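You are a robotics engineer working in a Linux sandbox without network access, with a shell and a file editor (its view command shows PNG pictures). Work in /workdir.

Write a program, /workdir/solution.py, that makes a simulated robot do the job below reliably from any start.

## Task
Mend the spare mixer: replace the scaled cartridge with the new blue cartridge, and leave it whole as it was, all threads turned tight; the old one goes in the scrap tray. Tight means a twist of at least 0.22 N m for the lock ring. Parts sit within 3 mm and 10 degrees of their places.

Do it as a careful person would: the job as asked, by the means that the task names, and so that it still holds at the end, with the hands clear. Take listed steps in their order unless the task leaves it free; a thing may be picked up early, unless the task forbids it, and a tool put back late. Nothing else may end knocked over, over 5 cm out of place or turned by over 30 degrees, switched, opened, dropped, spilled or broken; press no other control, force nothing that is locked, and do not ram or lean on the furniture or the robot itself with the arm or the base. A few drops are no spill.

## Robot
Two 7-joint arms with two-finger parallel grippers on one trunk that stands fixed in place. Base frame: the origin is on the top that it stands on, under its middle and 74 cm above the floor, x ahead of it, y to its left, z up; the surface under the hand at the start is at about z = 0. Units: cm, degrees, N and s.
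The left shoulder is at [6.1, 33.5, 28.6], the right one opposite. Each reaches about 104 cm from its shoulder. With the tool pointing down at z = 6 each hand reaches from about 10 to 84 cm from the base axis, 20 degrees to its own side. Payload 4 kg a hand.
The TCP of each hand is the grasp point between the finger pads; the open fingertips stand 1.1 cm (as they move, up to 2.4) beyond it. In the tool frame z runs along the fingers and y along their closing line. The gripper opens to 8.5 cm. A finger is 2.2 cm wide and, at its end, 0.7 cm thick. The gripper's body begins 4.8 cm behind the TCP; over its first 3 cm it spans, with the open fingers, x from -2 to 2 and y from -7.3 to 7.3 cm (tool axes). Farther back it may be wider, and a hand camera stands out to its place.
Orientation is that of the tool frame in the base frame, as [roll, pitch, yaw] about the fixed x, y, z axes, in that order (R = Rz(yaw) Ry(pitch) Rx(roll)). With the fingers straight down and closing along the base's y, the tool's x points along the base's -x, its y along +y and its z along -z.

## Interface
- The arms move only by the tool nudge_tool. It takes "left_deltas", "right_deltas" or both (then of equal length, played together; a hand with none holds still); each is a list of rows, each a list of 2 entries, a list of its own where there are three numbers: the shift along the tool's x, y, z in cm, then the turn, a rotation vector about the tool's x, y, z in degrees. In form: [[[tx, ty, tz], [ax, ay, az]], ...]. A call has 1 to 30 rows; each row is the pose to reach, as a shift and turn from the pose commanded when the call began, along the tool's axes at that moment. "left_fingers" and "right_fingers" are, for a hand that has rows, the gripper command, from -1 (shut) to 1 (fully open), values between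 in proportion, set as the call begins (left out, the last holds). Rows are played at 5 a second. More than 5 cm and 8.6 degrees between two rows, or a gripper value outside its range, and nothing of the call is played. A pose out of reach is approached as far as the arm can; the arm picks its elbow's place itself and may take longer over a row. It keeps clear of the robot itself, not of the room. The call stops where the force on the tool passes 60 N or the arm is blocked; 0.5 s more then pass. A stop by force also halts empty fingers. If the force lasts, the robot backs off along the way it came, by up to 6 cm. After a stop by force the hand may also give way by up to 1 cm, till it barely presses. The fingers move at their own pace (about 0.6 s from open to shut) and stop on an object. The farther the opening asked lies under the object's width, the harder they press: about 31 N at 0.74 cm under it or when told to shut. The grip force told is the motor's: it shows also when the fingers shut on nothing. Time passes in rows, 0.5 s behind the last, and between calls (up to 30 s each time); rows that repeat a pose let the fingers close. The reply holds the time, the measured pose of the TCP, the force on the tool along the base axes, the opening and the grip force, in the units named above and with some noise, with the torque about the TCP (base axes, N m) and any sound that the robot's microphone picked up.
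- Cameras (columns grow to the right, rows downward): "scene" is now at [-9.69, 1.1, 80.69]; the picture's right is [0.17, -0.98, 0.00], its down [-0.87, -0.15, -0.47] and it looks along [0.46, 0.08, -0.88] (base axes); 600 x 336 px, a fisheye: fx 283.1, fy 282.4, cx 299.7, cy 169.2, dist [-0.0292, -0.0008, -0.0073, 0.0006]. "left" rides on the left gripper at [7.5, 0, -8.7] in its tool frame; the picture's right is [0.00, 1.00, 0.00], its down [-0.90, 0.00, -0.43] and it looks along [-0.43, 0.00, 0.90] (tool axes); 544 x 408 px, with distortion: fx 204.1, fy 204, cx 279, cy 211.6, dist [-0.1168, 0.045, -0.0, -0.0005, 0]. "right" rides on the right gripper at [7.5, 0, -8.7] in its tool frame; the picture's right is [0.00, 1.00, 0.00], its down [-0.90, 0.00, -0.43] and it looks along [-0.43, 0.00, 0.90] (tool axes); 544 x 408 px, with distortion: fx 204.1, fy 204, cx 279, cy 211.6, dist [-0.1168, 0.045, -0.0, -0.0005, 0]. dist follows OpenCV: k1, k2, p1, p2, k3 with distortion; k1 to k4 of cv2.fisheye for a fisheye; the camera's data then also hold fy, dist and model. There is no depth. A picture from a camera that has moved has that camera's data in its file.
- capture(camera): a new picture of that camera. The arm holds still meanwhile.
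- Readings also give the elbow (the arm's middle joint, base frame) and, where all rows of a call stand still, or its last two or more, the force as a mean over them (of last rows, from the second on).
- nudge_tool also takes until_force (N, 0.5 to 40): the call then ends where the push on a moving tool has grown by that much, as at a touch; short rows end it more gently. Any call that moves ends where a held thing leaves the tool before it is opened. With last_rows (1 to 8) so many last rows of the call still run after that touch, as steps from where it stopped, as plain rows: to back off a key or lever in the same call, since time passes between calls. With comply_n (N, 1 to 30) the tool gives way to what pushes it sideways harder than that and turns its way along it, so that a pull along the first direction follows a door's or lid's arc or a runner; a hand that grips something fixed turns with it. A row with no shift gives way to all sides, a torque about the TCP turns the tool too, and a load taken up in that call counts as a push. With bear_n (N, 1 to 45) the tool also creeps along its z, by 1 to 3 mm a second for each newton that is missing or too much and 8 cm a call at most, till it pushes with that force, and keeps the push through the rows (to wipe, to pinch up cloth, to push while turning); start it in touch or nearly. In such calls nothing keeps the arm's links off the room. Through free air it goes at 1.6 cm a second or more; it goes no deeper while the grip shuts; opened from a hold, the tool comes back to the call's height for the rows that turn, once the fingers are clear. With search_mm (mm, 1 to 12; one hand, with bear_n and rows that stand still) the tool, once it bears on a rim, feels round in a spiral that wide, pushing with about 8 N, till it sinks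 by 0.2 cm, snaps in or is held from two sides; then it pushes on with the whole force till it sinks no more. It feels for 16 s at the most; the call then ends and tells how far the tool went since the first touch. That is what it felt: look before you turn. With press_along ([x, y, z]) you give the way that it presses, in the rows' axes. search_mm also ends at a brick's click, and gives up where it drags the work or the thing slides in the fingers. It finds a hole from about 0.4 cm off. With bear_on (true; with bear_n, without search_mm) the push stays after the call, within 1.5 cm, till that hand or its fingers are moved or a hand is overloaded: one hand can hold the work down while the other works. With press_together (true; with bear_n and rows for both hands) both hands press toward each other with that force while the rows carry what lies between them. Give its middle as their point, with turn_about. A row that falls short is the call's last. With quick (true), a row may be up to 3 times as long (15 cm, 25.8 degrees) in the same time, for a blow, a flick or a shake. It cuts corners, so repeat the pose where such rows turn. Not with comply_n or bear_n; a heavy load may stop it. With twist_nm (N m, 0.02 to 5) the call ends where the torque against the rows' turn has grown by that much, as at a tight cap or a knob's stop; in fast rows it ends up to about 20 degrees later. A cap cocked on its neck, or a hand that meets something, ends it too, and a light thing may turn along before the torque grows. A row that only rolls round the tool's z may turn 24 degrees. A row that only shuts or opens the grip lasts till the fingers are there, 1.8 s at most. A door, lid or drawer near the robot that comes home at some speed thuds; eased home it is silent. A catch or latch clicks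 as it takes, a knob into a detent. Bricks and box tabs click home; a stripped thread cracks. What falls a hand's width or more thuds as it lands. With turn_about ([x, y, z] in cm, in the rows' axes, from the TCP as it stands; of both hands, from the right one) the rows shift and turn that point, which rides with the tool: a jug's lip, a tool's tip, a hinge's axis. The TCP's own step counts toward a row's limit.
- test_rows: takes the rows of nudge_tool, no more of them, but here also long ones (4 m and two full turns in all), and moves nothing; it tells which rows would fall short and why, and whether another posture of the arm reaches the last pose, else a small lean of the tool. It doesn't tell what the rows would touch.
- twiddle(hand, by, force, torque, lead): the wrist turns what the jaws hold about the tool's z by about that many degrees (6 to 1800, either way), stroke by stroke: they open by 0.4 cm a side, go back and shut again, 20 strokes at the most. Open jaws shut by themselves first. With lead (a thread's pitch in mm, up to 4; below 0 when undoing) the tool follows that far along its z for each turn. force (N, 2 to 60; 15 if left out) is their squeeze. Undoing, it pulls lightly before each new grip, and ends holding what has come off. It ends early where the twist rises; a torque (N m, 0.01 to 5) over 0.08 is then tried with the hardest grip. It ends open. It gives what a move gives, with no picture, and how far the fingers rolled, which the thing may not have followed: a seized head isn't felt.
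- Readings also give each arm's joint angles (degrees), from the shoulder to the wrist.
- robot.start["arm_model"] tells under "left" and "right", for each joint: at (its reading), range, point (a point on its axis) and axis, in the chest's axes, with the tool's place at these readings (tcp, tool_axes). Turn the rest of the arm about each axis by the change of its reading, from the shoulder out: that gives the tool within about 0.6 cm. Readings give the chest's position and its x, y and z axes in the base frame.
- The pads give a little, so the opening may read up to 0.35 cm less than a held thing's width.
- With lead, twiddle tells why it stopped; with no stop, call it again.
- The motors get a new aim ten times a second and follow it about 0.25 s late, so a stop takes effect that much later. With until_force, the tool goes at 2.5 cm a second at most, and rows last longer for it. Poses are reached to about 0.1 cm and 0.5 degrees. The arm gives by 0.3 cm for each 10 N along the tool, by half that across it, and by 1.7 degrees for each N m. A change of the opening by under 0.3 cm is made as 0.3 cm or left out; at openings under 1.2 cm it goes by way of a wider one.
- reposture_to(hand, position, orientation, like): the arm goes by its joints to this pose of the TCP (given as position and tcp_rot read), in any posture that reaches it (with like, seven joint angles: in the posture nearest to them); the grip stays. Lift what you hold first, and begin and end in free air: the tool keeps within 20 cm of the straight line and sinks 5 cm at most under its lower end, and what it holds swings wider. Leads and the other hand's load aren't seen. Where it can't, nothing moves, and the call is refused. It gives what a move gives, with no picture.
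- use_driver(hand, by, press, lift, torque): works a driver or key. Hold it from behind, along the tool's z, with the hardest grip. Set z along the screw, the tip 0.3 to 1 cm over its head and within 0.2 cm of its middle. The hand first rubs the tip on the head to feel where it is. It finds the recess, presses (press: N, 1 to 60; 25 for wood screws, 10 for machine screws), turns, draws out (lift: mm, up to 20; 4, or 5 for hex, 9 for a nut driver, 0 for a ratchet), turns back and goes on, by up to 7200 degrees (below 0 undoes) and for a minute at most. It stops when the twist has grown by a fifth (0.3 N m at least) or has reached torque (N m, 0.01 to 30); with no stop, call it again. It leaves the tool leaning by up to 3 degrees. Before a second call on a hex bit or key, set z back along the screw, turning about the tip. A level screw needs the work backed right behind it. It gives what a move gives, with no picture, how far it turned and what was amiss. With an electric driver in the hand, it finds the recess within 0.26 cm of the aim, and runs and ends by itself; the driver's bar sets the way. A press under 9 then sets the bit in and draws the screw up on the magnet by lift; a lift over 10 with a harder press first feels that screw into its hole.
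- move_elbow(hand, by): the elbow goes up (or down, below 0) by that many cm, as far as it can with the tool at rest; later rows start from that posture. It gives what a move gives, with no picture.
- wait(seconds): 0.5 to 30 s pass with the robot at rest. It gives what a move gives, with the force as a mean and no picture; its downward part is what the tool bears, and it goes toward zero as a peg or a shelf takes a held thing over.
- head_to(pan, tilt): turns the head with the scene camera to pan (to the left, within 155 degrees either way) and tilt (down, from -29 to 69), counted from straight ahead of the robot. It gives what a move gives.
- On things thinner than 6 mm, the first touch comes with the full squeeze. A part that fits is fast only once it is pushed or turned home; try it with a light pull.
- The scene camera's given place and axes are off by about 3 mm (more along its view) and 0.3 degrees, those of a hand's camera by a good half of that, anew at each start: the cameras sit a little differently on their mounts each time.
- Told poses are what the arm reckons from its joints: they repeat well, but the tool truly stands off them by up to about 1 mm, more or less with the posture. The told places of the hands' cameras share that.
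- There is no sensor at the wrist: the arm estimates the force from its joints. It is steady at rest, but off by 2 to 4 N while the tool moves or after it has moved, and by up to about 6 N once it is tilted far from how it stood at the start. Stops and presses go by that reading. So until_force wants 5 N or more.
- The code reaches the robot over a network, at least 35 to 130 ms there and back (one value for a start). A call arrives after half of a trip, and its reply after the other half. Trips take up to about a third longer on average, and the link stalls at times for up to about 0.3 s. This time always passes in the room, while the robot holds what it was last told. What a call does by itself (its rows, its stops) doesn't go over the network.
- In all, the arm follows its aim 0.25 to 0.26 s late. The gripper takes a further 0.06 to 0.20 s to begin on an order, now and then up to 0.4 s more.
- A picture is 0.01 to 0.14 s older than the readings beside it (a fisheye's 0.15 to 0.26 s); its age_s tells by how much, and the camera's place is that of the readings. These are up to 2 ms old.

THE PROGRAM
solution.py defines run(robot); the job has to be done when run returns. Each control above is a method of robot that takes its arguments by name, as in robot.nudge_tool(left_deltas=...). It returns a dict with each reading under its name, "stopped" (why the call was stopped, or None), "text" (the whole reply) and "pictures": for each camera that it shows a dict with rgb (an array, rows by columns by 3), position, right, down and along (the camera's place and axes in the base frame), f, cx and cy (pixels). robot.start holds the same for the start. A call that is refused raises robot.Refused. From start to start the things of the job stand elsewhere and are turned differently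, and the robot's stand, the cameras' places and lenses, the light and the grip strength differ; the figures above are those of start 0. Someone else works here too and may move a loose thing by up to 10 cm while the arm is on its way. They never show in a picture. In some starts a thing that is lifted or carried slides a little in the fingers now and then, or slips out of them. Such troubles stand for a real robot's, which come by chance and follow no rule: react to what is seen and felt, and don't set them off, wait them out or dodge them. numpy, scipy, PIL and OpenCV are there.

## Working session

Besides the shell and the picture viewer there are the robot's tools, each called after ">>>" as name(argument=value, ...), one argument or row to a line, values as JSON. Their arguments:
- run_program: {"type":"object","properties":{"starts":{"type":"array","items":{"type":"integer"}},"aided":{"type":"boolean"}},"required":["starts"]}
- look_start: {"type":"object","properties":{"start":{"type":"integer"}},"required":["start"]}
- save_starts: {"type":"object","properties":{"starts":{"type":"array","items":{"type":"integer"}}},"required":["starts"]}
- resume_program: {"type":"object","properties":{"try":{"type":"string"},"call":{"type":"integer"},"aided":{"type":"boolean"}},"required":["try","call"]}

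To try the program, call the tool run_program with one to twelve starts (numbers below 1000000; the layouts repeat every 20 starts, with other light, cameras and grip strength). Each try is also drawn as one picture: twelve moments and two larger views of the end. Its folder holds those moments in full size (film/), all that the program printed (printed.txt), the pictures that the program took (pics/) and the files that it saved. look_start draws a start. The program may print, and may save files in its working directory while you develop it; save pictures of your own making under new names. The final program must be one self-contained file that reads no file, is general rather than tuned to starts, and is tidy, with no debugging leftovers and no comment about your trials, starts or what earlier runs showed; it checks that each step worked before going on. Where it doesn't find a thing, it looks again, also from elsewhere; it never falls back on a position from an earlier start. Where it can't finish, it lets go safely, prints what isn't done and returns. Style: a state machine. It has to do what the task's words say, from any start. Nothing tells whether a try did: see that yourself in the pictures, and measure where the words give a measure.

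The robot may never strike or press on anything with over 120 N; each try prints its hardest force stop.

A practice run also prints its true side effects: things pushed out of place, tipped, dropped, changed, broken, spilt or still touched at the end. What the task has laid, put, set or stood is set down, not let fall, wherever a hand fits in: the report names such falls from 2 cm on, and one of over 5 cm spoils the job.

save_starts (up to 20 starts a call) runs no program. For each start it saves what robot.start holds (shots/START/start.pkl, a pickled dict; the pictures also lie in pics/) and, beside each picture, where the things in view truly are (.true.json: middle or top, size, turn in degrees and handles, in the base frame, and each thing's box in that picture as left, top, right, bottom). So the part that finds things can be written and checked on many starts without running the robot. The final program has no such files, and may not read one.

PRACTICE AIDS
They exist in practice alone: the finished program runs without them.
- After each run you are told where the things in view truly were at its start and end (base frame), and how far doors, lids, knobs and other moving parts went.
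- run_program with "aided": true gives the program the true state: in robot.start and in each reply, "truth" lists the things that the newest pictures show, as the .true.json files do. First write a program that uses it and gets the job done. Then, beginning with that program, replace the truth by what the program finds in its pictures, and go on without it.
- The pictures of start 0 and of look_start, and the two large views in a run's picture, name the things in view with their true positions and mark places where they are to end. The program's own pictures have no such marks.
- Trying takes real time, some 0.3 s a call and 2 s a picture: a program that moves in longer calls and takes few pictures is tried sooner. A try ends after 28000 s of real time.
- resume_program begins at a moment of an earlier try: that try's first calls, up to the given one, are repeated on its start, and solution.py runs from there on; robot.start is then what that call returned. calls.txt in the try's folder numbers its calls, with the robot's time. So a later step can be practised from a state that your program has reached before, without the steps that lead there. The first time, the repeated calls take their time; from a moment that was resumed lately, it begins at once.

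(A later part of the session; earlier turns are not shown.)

```bash
cd /workdir && cat dev/kin.py dev/mont.py dev/m.sh; ls runs/018_start2 | head -30; ls runs/018_start2/pics | head -100 | tr '\n' ' '
```

```text
import numpy as np, pickle
from scipy.spatial.transform import Rotation as Rot
from scipy.optimize import least_squares
def fk(m,q,chest=np.array([0,0,28.59])):
    R=np.eye(3);t=np.zeros(3);pts=[]
    for a,p,ax,qq in zip(m['at'],m['point'],m['axis'],q):
        p=np.array(p);ax=np.array(ax)/np.linalg.norm(ax)
        pts.append(R@p+t+chest)
        r=Rot.from_rotvec(ax*np.radians(qq-a)).as_matrix()
        t=R@(p-r@p)+t;R=R@r
    return R@np.array(m['tcp'])+t+chest,R@np.array(m['tool_axes']).T,pts
def ik(m,p,R,q0,w=None):
    lo,hi=np.array(m['range']).T
    def f(q):
        P,RR,pts=fk(m,q)
        return np.r_[P-p,Rot.from_matrix(RR@R.T).as_rotvec()*30,0.02*q[2],0.02*q[4]]
    s=least_squares(f,np.clip(q0,lo+1,hi-1),bounds=(lo,hi));return s.x,np.abs(s.fun[:6]).max()
if __name__=='__main__':
    from lib import *
    np.set_printoptions(precision=1,suppress=True)
    M=pickle.load(open('/workdir/shots/0/start.pkl','rb'))['arm_model']
    for q in ([-31.3, 66.2, -116.2, 128.3, 62.0, 67.4, 166.1],[-61.7, 33.3, -79.0, 145.1, 110.1, 37.3, 74.6]):
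        P,R,pts=fk(M['right'],q);print(P,pts[3],pts[4],pts[5])
    for p in ([30,-1.5,18],[30,8.5,14],[35,-6.5,14],[39.6,-24.5,5],[25,16,5],[27,34,5],[20,10,3],[20,20,3],[20,0,3],[20,-10,3],[45,20,2],[30,45,2]):
        q,e=ik(M['left'],np.array(p),down(90),np.array([20,20,0,100,0,60,60.]));print(p,q,round(e,2),fk(M['left'],q)[2][3])
import sys
from PIL import Image
def mont(files,out,cols=2,scale=1.5,rot=False,crop=None):
    ims=[Image.open(f).convert('RGB') for f in files]
    if crop: ims=[i.crop(crop) for i in ims]
    if rot: ims=[i.rotate(180) for i in ims]
    ims=[i.resize((int(i.width*scale),int(i.height*scale)),Image.BICUBIC) for i in ims]
    w=max(i.width for i in ims);h=max(i.height for i in ims)
    W=Image.new('RGB',(w*cols,h*((len(ims)+cols-1)//cols)))
    for k,i in enumerate(ims): W.paste(i,((k%cols)*w,(k//cols)*h))
    W.save(out)
if __name__=='__main__':
    import argparse
    a=argparse.ArgumentParser();a.add_argument('files',nargs='+');a.add_argument('-o',default='/workdir/pics/m.png');a.add_argument('-c',type=int,default=2);a.add_argument('-s',type=float,default=1.5);a.add_argument('-r',action='store_true');a.add_argument('--crop',type=lambda s:tuple(map(int,s.split(','))))
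    a=a.parse_args();mont(a.files,a.o,a.c,a.s,a.r,a.crop)
#!/bin/bash
# usage: m.sh rundir cam [mont args]
R=$1; C=$2; shift; shift
rm -f /workdir/pics/m.png
python3 /workdir/dev/mont.py $(ls /workdir/runs/$R*/pics/*_$C.png | grep -v /000_) "$@"
calls.txt
data.pkl
film
film.png
pics
printed.txt
solution.py
000_left.json 000_left.png 000_right.json 000_right.png 000_scene.json 000_scene.png 003_scene.json 003_scene.png 005_left.json 005_left.png 009_left.json 009_left.png 014_left.json 014_left.png 018_left.json 018_left.png 020_left.json 020_left.png 024_left.json 024_left.png 029_left.json 029_left.png 032_left.json 032_left.png 036_left.json 036_left.png 038_left.json 038_left.png 042_left.json 042_left.png 047_left.json 047_left.png 050_left.json 050_left.png 054_left.json 054_left.png 060_left.json 060_left.png 095_left.json 095_left.png 097_left.json 097_left.png 100_left.json 100_left.png 105_left.json 105_left.png 108_left.json 108_left.png 112_left.json 112_left.png 114_left.json 114_left.png 117_left.json 117_left.png 122_left.json 122_left.png 125_left.json 125_left.png 127_scene.json 127_scene.png 129_left.json 129_left.png 135_left.json 135_left.png 137_left.json 137_left.png 140_left.json 140_left.png 142_left.json 142_left.png 144_left.json 144_left.png 149_left.json 149_left.png 153_left.json 153_left.png 156_left.json 156_left.png 161_left.json 161_left.png 163_left.json 163_left.png 166_left.json 166_left.png 168_left.json 168_left.png 170_left.json 170_left.png 174_left.json 174_left.png 178_left.json 178_left.png 218_left.json 218_left.png 222_left.json 222_left.png 224_left.json 224_left.png 227_left.json 227_left.png 
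```

```bash
cd /workdir && cat > dev/ds.py <<'E'
import pickle, glob, numpy as np, cv2
def load(pat='runs/01[78]_start*'):
    out=[]
    for d in sorted(glob.glob('/workdir/'+pat)):
        try: D=pickle.load(open(d+'/data.pkl','rb'))
        except Exception as e: continue
        for i,x in enumerate(D): x['run']=d.split('/')[-1]; x['i']=i; out.append(x)
    return out
def sheet(ims,cols,out='/workdir/pics/m.png',scale=1.0,labels=None):
    ims=[cv2.resize(np.ascontiguousarray(i),None,fx=scale,fy=scale,interpolation=cv2.INTER_CUBIC if scale>=1 else cv2.INTER_AREA) for i in ims]
    ims=[np.dstack([i]*3) if i.ndim==2 else i for i in ims]
    h=max(i.shape[0] for i in ims);w=max(i.shape[1] for i in ims);rows=(len(ims)+cols-1)//cols
    S=np.zeros((h*rows,w*cols,3),np.uint8)
    for k,i in enumerate(ims):
        i=i.copy()
        if labels: cv2.putText(i,str(labels[k]),(2,12),0,0.42,(0,0,0),3); cv2.putText(i,str(labels[k]),(2,12),0,0.42,(255,255,255),1)
        S[k//cols*h:k//cols*h+i.shape[0],k%cols*w:k%cols*w+i.shape[1]]=i
    cv2.imwrite(out,S[...,::-1])
E
cd dev && python3 -c "
from ds import *
D=load()
print(len(D))
print([(x['i'],x['tag']) for x in D if x['run']=='018_start2'])
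X=[x for x in D if x['tag']=='scene']
print(X[0]['pic'].keys())
sheet([x['pic']['rgb'] for x in X[:4]],2,scale=1.2)
"
```

```text
389
[(0, 'scene'), (1, 'mixer0'), (2, 'mixer0'), (3, 'mixer1'), (4, 'grip handle'), (5, 'lift handle'), (6, 'low mixer handle'), (7, 'put mixer handle'), (8, 'mixer2'), (9, 'grip dome'), (10, 'lift dome'), (11, 'low dome cover'), (12, 'put dome cover'), (13, 'mixer3'), (14, 'mixer3'), (15, 'mixer3'), (16, 'grip ring'), (17, 'lift ring'), (18, 'low lock ring'), (19, 'put lock ring'), (20, 'mixer4'), (21, 'grip old'), (22, 'lift old'), (23, 'low scaled cartridge'), (24, 'put scaled cartridge'), (25, 'mixer5'), (26, 'scene2'), (27, 'far blue'), (28, 'near blue'), (29, 'above blue'), (30, 'at blue'), (31, 'grip blue'), (32, 'lift blue'), (33, 'hover blue cartridge'), (34, 'seated blue cartridge'), (35, 'mixer6'), (36, 'far lock ring'), (37, 'near lock ring'), (38, 'at lock ring'), (39, 'grip2 lock ring'), (40, 'lift2 lock ring'), (41, 'hover lock ring'), (42, 'seated lock ring'), (43, 'mixer7'), (44, 'far dome cover'), (45, 'near dome cover'), (46, 'at dome cover'), (47, 'grip2 dome cover'), (48, 'lift2 dome cover'), (49, 'hover dome cover'), (50, 'seated dome cover'), (51, 'mixer8'), (52, 'far mixer handle'), (53, 'near mixer handle'), (54, 'at mixer handle'), (55, 'grip2 mixer handle'), (56, 'lift2 mixer handle'), (57, 'hover mixer handle'), (58, 'seated mixer handle'), (59, 'mixer9'), (60, 'end')]
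dict_keys(['position', 'right', 'down', 'along', 'f', 'cx', 'cy', 'fy', 'dist', 'model', 'age_s', 'rgb'])
```

View /workdir/pics/m.png

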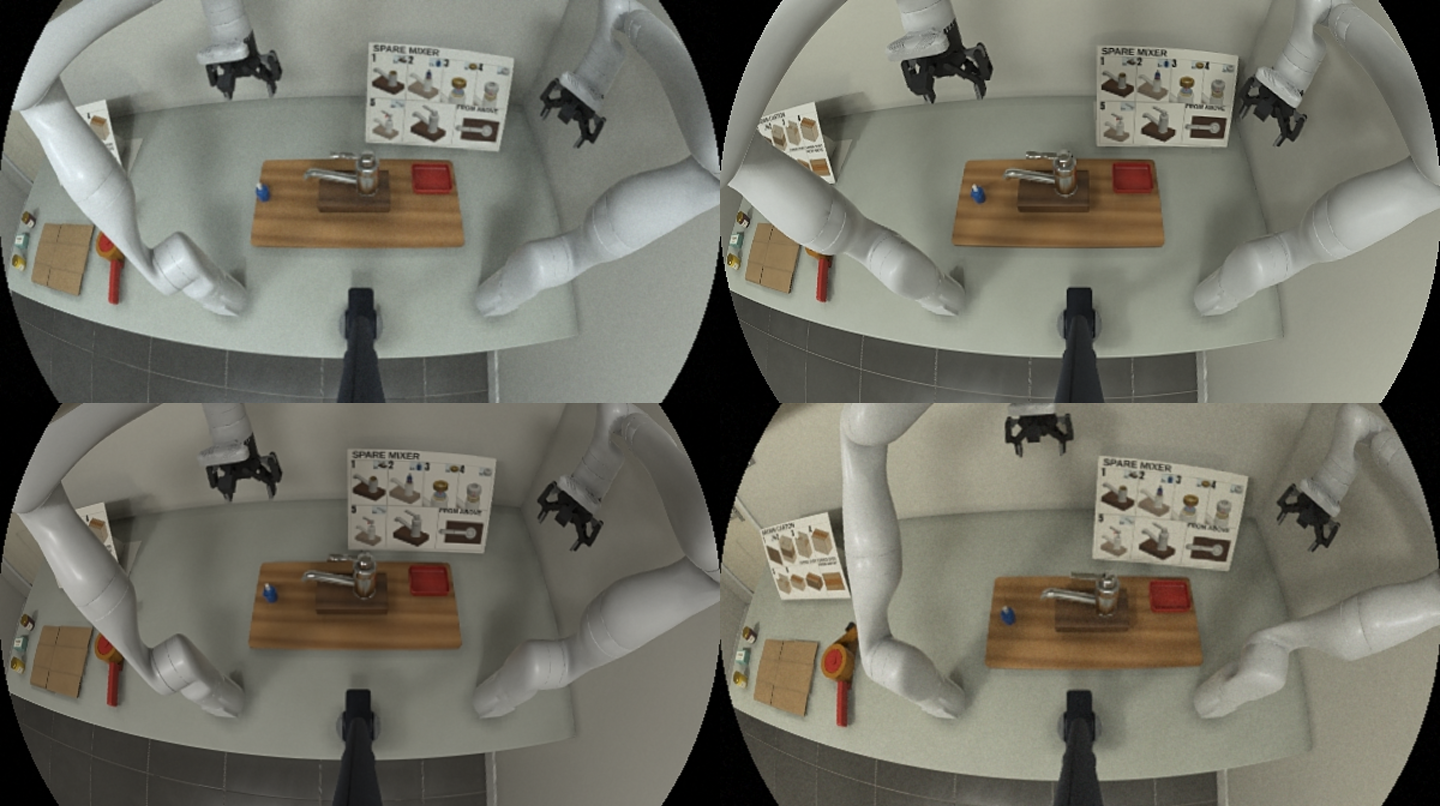

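```bash
cd /workdir/dev && python3 -c "
from ds import *
D=load()
X=[x for x in D if x['run']=='018_start2' and x['i'] in (1,2,3,8,13,14)]
sheet([x['pic']['rgb'] for x in X],3,scale=1.0,labels=[x['tag'] for x in X])
"
```

```text
(no output)
```

View /workdir/pics/m.png

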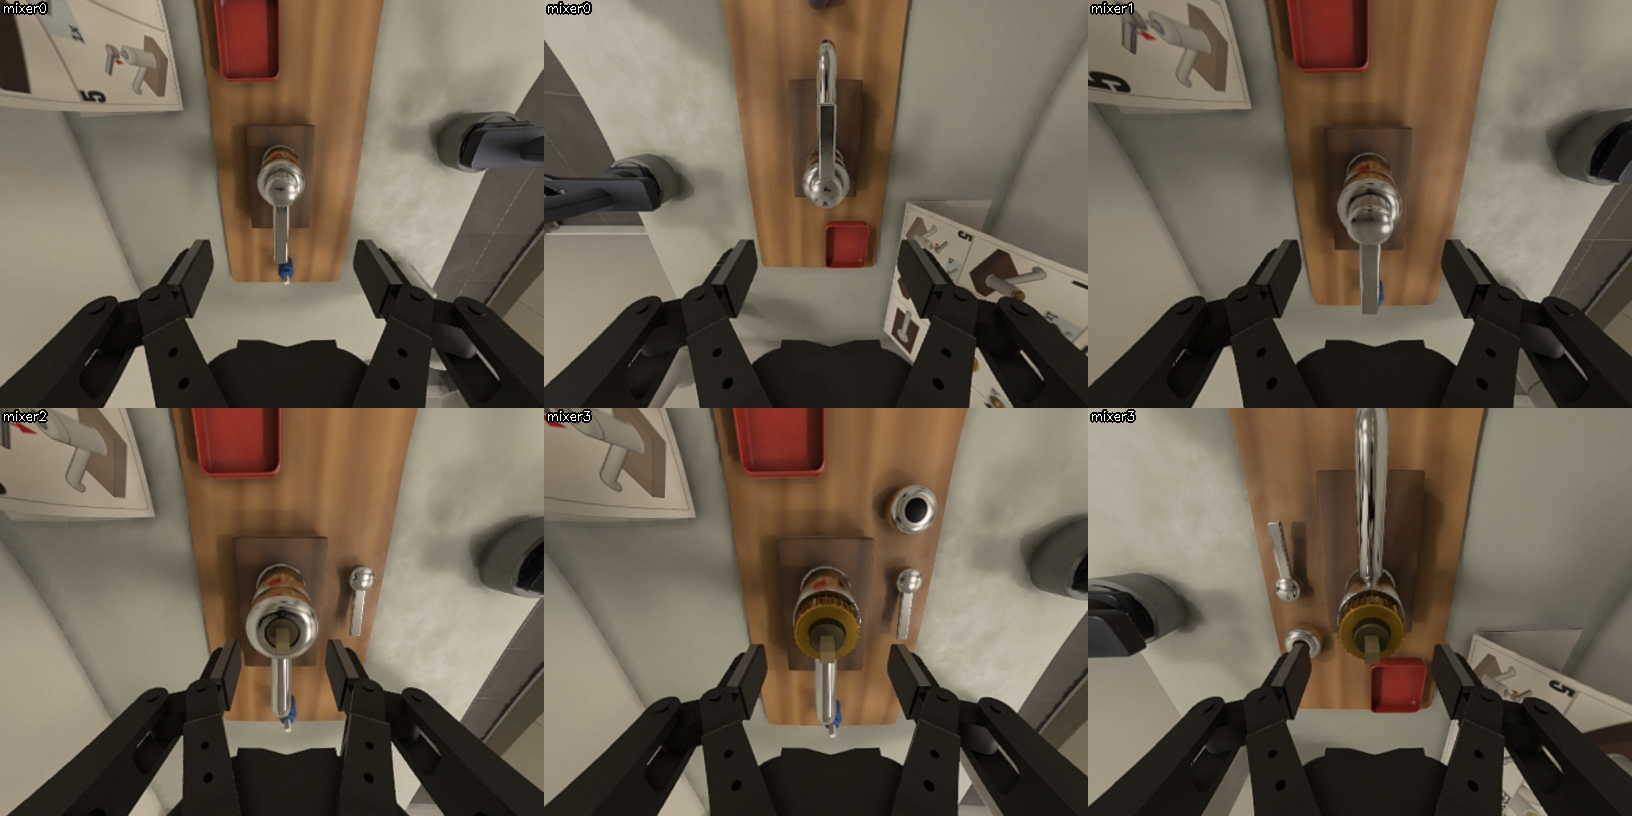

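```bash
cd /workdir/dev && cat > cam.py <<'E'
import numpy as np, cv2
class View:
    def __init__(s,pic):
        s.rgb=pic['rgb']; s.img=pic['rgb'].astype(np.float32)
        s.p=np.array(pic['position'],float); R=np.array([pic['right'],pic['down'],pic['along']],float)
        u,_,vt=np.linalg.svd(R); s.R=u@vt
        s.f=np.array([pic['f'],pic.get('fy',pic['f'])]); s.c=np.array([pic['cx'],pic['cy']]); s.k=np.array(pic['dist'],float); s.fish='fish' in str(pic['model'])
    def project(s,P):
        q=(np.asarray(P,float)-s.p)@s.R.T
        z=np.maximum(q[...,2:],1e-3); xy=q[...,:2]/z; r2=(xy**2).sum(-1,keepdims=True); k=s.k
        if s.fish:
            r=np.sqrt(r2)+1e-9; t=np.arctan(r); t2=t*t
            xy=xy*t*(1+t2*(k[0]+t2*(k[1]+t2*(k[2]+t2*k[3]))))/r
        else:
            x,y=xy[...,:1],xy[...,1:]
            xy=xy*(1+r2*(k[0]+r2*(k[1]+r2*k[4])))+np.concatenate([2*k[2]*x*y+k[3]*(r2+2*x*x),k[2]*(r2+2*y*y)+2*k[3]*x*y],-1)
        return xy*s.f+s.c
    def sample(s,P,img=None):
        uv=s.project(P).astype(np.float32)
        return cv2.remap(s.img if img is None else img,uv[...,0],uv[...,1],cv2.INTER_CUBIC)
    def ortho(s,c,z,half,res):
        g=np.arange(-half,half+1e-6,res); X,Y=np.meshgrid(-g,-g,indexing='ij')
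        return s.sample(np.dstack([X+c[0],Y+c[1],X*0+z]))
def axis(t):
    a=np.radians(t['yaw']); k={'spare mixer':4.87,'mixer handle':3.38,'blue cartridge':-0.15,'scaled cartridge':-0.15}.get(t['name'],0)
    return np.array(t['centre'][:2])+k*np.array([np.cos(a),np.sin(a)])
def u8(a): return np.clip(a,0,255).astype(np.uint8)
E
python3 -c "
from ds import *
from cam import *
D=load()
print(D[1]['pic']['right'],D[1]['pic']['position'],D[1]['pic']['model'],D[0]['pic']['model'],D[1]['pic']['dist'])
ims=[];lab=[]
for tag,n in (('near mixer handle','mixer handle'),('near dome cover','dome cover'),('near lock ring','lock ring'),('near blue','blue cartridge'),('above blue','blue cartridge')):
  X=[x for x in D if x['tag']==tag][:6]
  for k in range(6):
    if k>=len(X): ims.append(np.zeros((10,10,3),np.uint8)); lab.append(''); continue
    x=X[k];v=View(x['pic']);t=x['known'][n];c=v.project(np.r_[axis(t),t['centre'][2]]).astype(int)
    ims.append(np.pad(v.rgb,((60,60),(60,60),(0,0)))[c[1]+20:c[1]+110,c[0]+15:c[0]+105]);lab.append(x['run'][-1])
sheet(ims,6,scale=2.6,labels=lab)
"
```

```text
[-1.     -0.0033 -0.0042] [35.13 -9.07 38.68] radial fisheye [-0.1168  0.045  -0.     -0.0005  0.    ]
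```

View /workdir/pics/m.png

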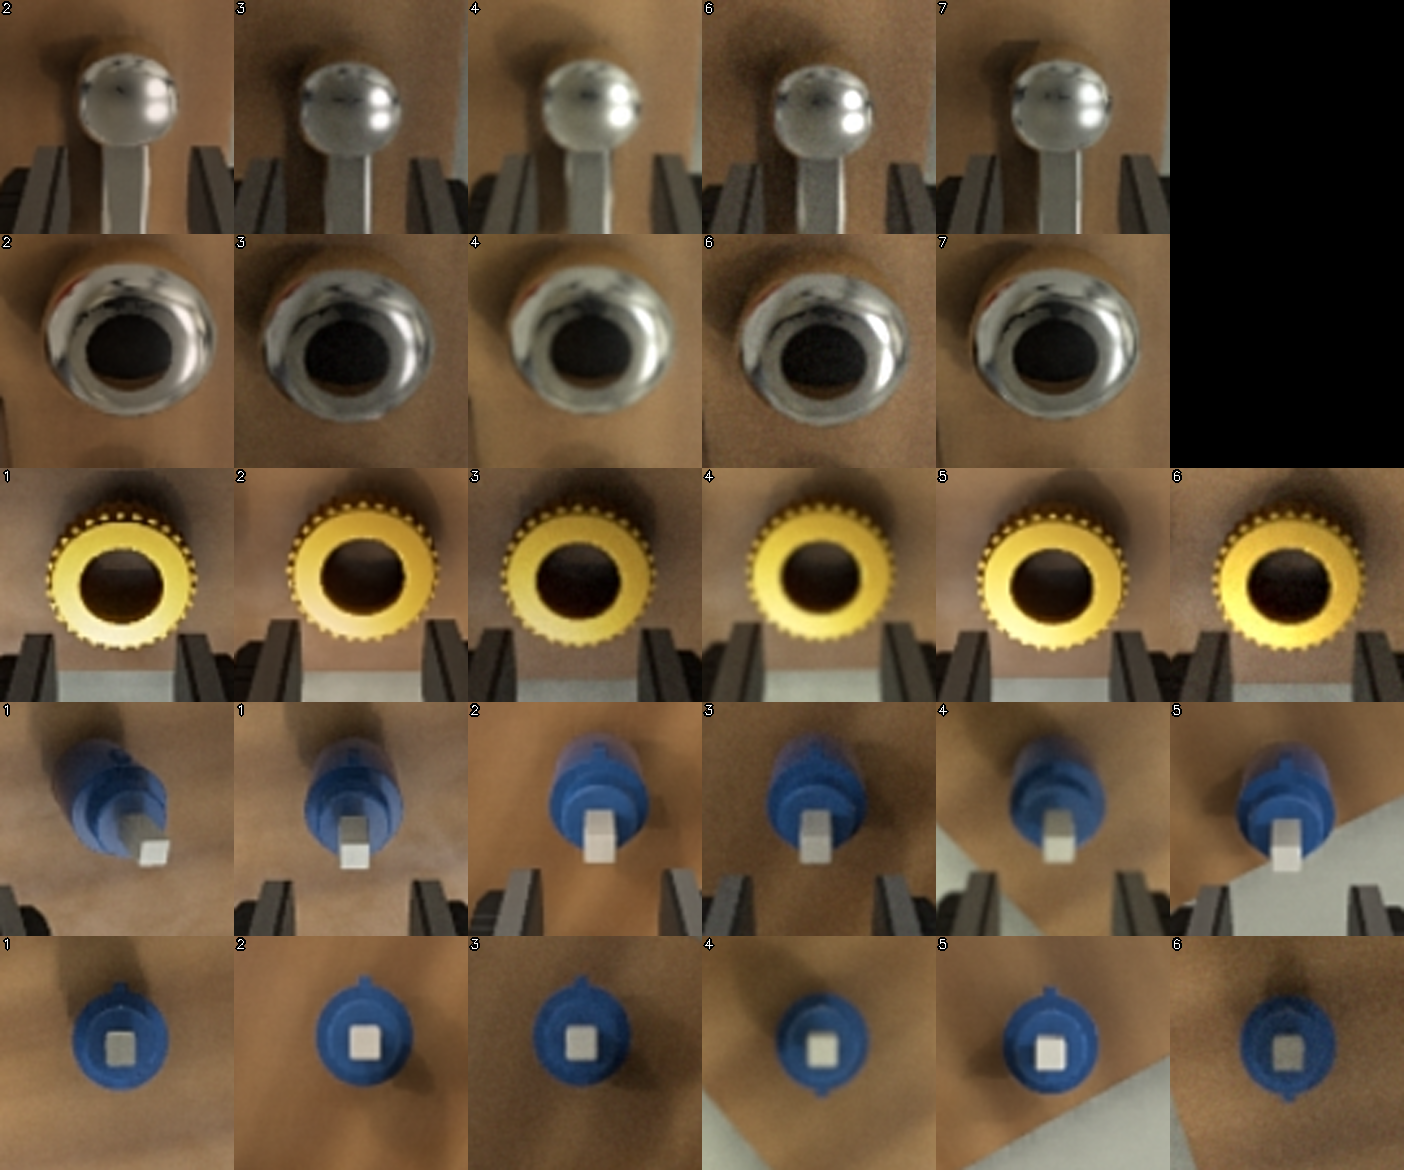

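```bash
cd /workdir/dev && python3 -c "
from ds import *
from cam import *
D=load()
ims=[];lab=[]
for r,tags in (('018_start3',['at blue','lift blue','hover blue cartridge','seated blue cartridge','mixer5','mixer6']),('018_start3',['at lock ring','lift2 lock ring','hover lock ring','seated lock ring','mixer4','mixer7']),('018_start3',['at dome cover','lift2 dome cover','hover dome cover','seated dome cover','mixer8','mixer2']),('018_start3',['at mixer handle','lift2 mixer handle','hover mixer handle','seated mixer handle','mixer9','mixer1'])):
  for tag in tags:
    x=[x for x in D if x['tag']==tag and x['run']==r][0]
    ims.append(x['pic']['rgb'][150:330,215:345]);lab.append(tag)
sheet(ims,6,scale=1.9,labels=lab)
"
```

```text
(no output)
```

View /workdir/pics/m.png

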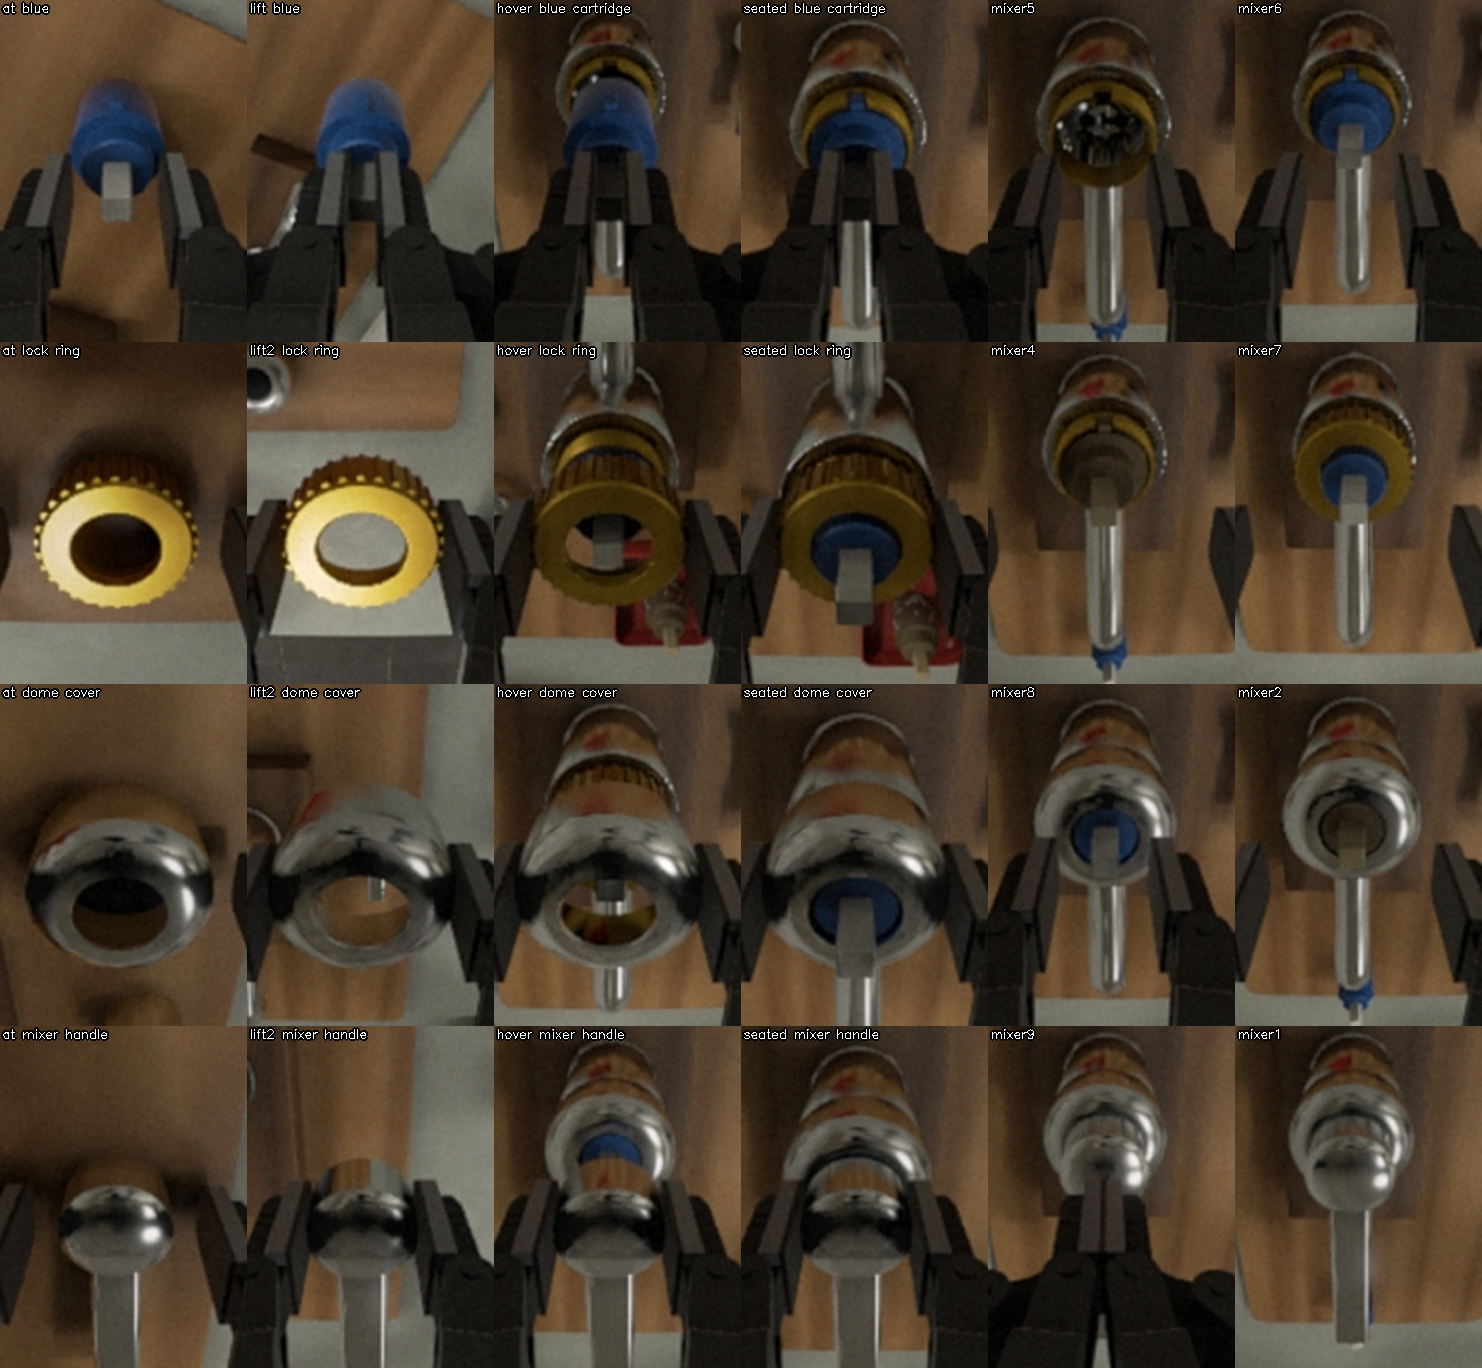

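```bash
cd /workdir/dev && python3 -c "
from ds import *
from cam import *
D=load()
x=[x for x in D if x['tag']=='mixer3'][0]
for t in x['known'].values(): print(t)
import json,glob
for s in range(20):
  T={}
  for f in glob.glob('/workdir/shots/%d/pics/*.true.json'%s):
    j=json.load(open(f)); j=j if isinstance(j,list) else j.get('things',j.get('truth'))
    for t in j: T[t['name']]=t
  import pickle
  st=pickle.load(open('/workdir/shots/%d/start.pkl'%s,'rb'))
  print(s,axis(T['spare mixer']).round(2),T['spare mixer']['yaw'],'blue',T.get('blue cartridge',{}).get('centre'),T.get('blue cartridge',{}).get('yaw'),'L',np.round(st['left_position']),'R',np.round(st['right_position']),np.round(st['right_elbow']))
ims=[]
for x in [x for x in D if x['tag']=='mixer0'][:6]:
  v=View(x['pic']);c=axis(x['known']['spare mixer']);o=u8(v.ortho(c+[0,2],4.0,12,0.07))
  ims.append(o)
sheet(ims,3,scale=1.3)
"
```

```text
{'name': 'blue cartridge', 'centre': [34.6, 26.5, 4.4], 'size': [3.8, 3.5, 6.8], 'yaw': -15.0, 'tilt': 0, 'foot_top_z': [1.0, 7.8]}
{'name': 'dome cover', 'centre': [31.6, -12.5, 2.5], 'size': [5.5, 5.5, 2.9], 'yaw': -90.0, 'tilt': 0, 'foot_top_z': [1.0, 3.9]}
{'name': 'mixer handle', 'centre': [24.6, -13.0, 2.5], 'size': [10.2, 3.4, 2.9], 'yaw': -90.0, 'tilt': 0, 'foot_top_z': [1.0, 4.0]}
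{'name': 'spare mixer', 'centre': [35.1, 3.4, 8.1], 'size': [21.7, 11.0, 14.2], 'yaw': -90.0, 'tilt': 0, 'foot_top_z': [1.0, 15.2]}
{'name': 'scrap tray', 'centre': [39.6, -19.5, 2.3], 'size': [11.0, 9.0, 2.5], 'yaw': -90.0, 'tilt': 0, 'foot_top_z': [1.0, 3.5]}
{'name': 'scaled cartridge', 'centre': [35.1, -1.6, 15.2], 'size': [3.8, 3.5, 6.8], 'yaw': -90.0, 'tilt': 0, 'foot_top_z': [11.8, 18.6]}
{'name': 'lock ring', 'centre': [35.1, -1.5, 14.9], 'size': [4.9, 4.9, 1.7], 'yaw': -90.0, 'tilt': 0, 'foot_top_z': [14.1, 15.8]}
0 [30.1  -1.47] -90.0 blue [33.1, 24.2, 4.4] 158.0 L [35. 15. 40.] R [ 44. -14.  33.] [ 20. -34.  68.]
1 [35.1  -1.47] -90.0 blue [34.6, 26.5, 4.4] -15.0 L [40. 23. 35.] R [ 35. -14.  45.] [ 10. -31.  70.]
2 [35.1   3.53] -90.0 blue [33.8, 27.4, 4.4] 116.0 L [31. 21. 43.] R [ 36. -11.  44.] [ 11. -30.  70.]
3 [35.1  -1.47] -90.0 blue [34.8, 23.9, 4.4] 114.0 L [40. 22. 35.] R [ 34. -16.  43.] [  8. -33.  71.]
4 [30.1  -6.47] -90.0 blue [28.3, 18.4, 4.4] 142.0 L [54.  9. 35.] R [ 30. -22.  40.] [  6. -42.  70.]
5 [35.1  -6.47] -90.0 blue [36.4, 20.8, 4.4] -119.0 L [37.  8. 42.] R [ 41. -20.  39.] [ 16. -39.  69.]
6 [30.1  -1.47] -90.0 blue [28.0, 23.4, 4.4] 165.0 L [34. 16. 39.] R [ 42. -18.  38.] [ 17. -38.  69.]
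7 [35.1  -6.47] -90.0 blue [34.6, 20.3, 4.4] 50.0 L [36. 12. 44.] R [ 41. -21.  39.] [ 15. -39.  69.]
8 [30.1   8.53] -90.0 blue [27.1, 34.0, 4.4] 1.0 L [29. 24. 45.] R [37. -4. 33.] [ 16. -26.  69.]
9 [30.1  -6.47] -90.0 blue [26.0, 17.7, 4.4] 86.0 L [37.  7. 37.] R [ 30. -23.  42.] [  4. -41.  70.]
10 [30.1   3.53] -90.0 blue [30.0, 28.0, 4.4] -21.0 L [33. 19. 42.] R [ 45. -11.  33.] [ 20. -31.  68.]
11 [35.1  -1.47] -90.0 blue [33.0, 21.6, 4.4] 98.0 L [36. 11. 40.] R [ 36. -12.  37.] [ 12. -33.  70.]
12 [35.1  -6.47] -90.0 blue [33.8, 22.9, 4.4] -60.0 L [37.  8. 42.] R [ 42. -19.  39.] [ 15. -34.  70.]
13 [35.1  -1.47] -90.0 blue [30.0, 28.3, 4.4] 145.0 L [40. 22. 37.] R [ 34. -16.  40.] [  8. -33.  71.]
14 [30.1  -6.47] -90.0 blue [31.4, 18.3, 4.4] 126.0 L [45.  8. 33.] R [ 46. -29.  36.] [ 21. -48.  65.]
15 [35.1   8.53] -90.0 blue [35.5, 35.0, 4.4] 178.0 L [30. 22. 44.] R [38. -3. 39.] [ 15. -25.  69.]
16 [35.1  -6.47] -90.0 blue [35.3, 21.2, 4.4] -25.0 L [36. 10. 41.] R [ 41. -20.  36.] [ 14. -37.  70.]
17 [30.1  -6.47] -90.0 blue [28.3, 22.9, 4.4] -158.0 L [44. 14. 33.] R [ 31. -21.  44.] [  5. -37.  70.]
18 [30.1  -6.47] -90.0 blue [25.2, 15.7, 4.4] -150.0 L [37.  8. 38.] R [ 39. -25.  37.] [ 14. -45.  68.]
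19 [35.1  -1.47] -90.0 blue [37.0, 25.5, 4.4] -17.0 L [33. 17. 39.] R [ 35. -13.  42.] [ 10. -31.  70.]
```

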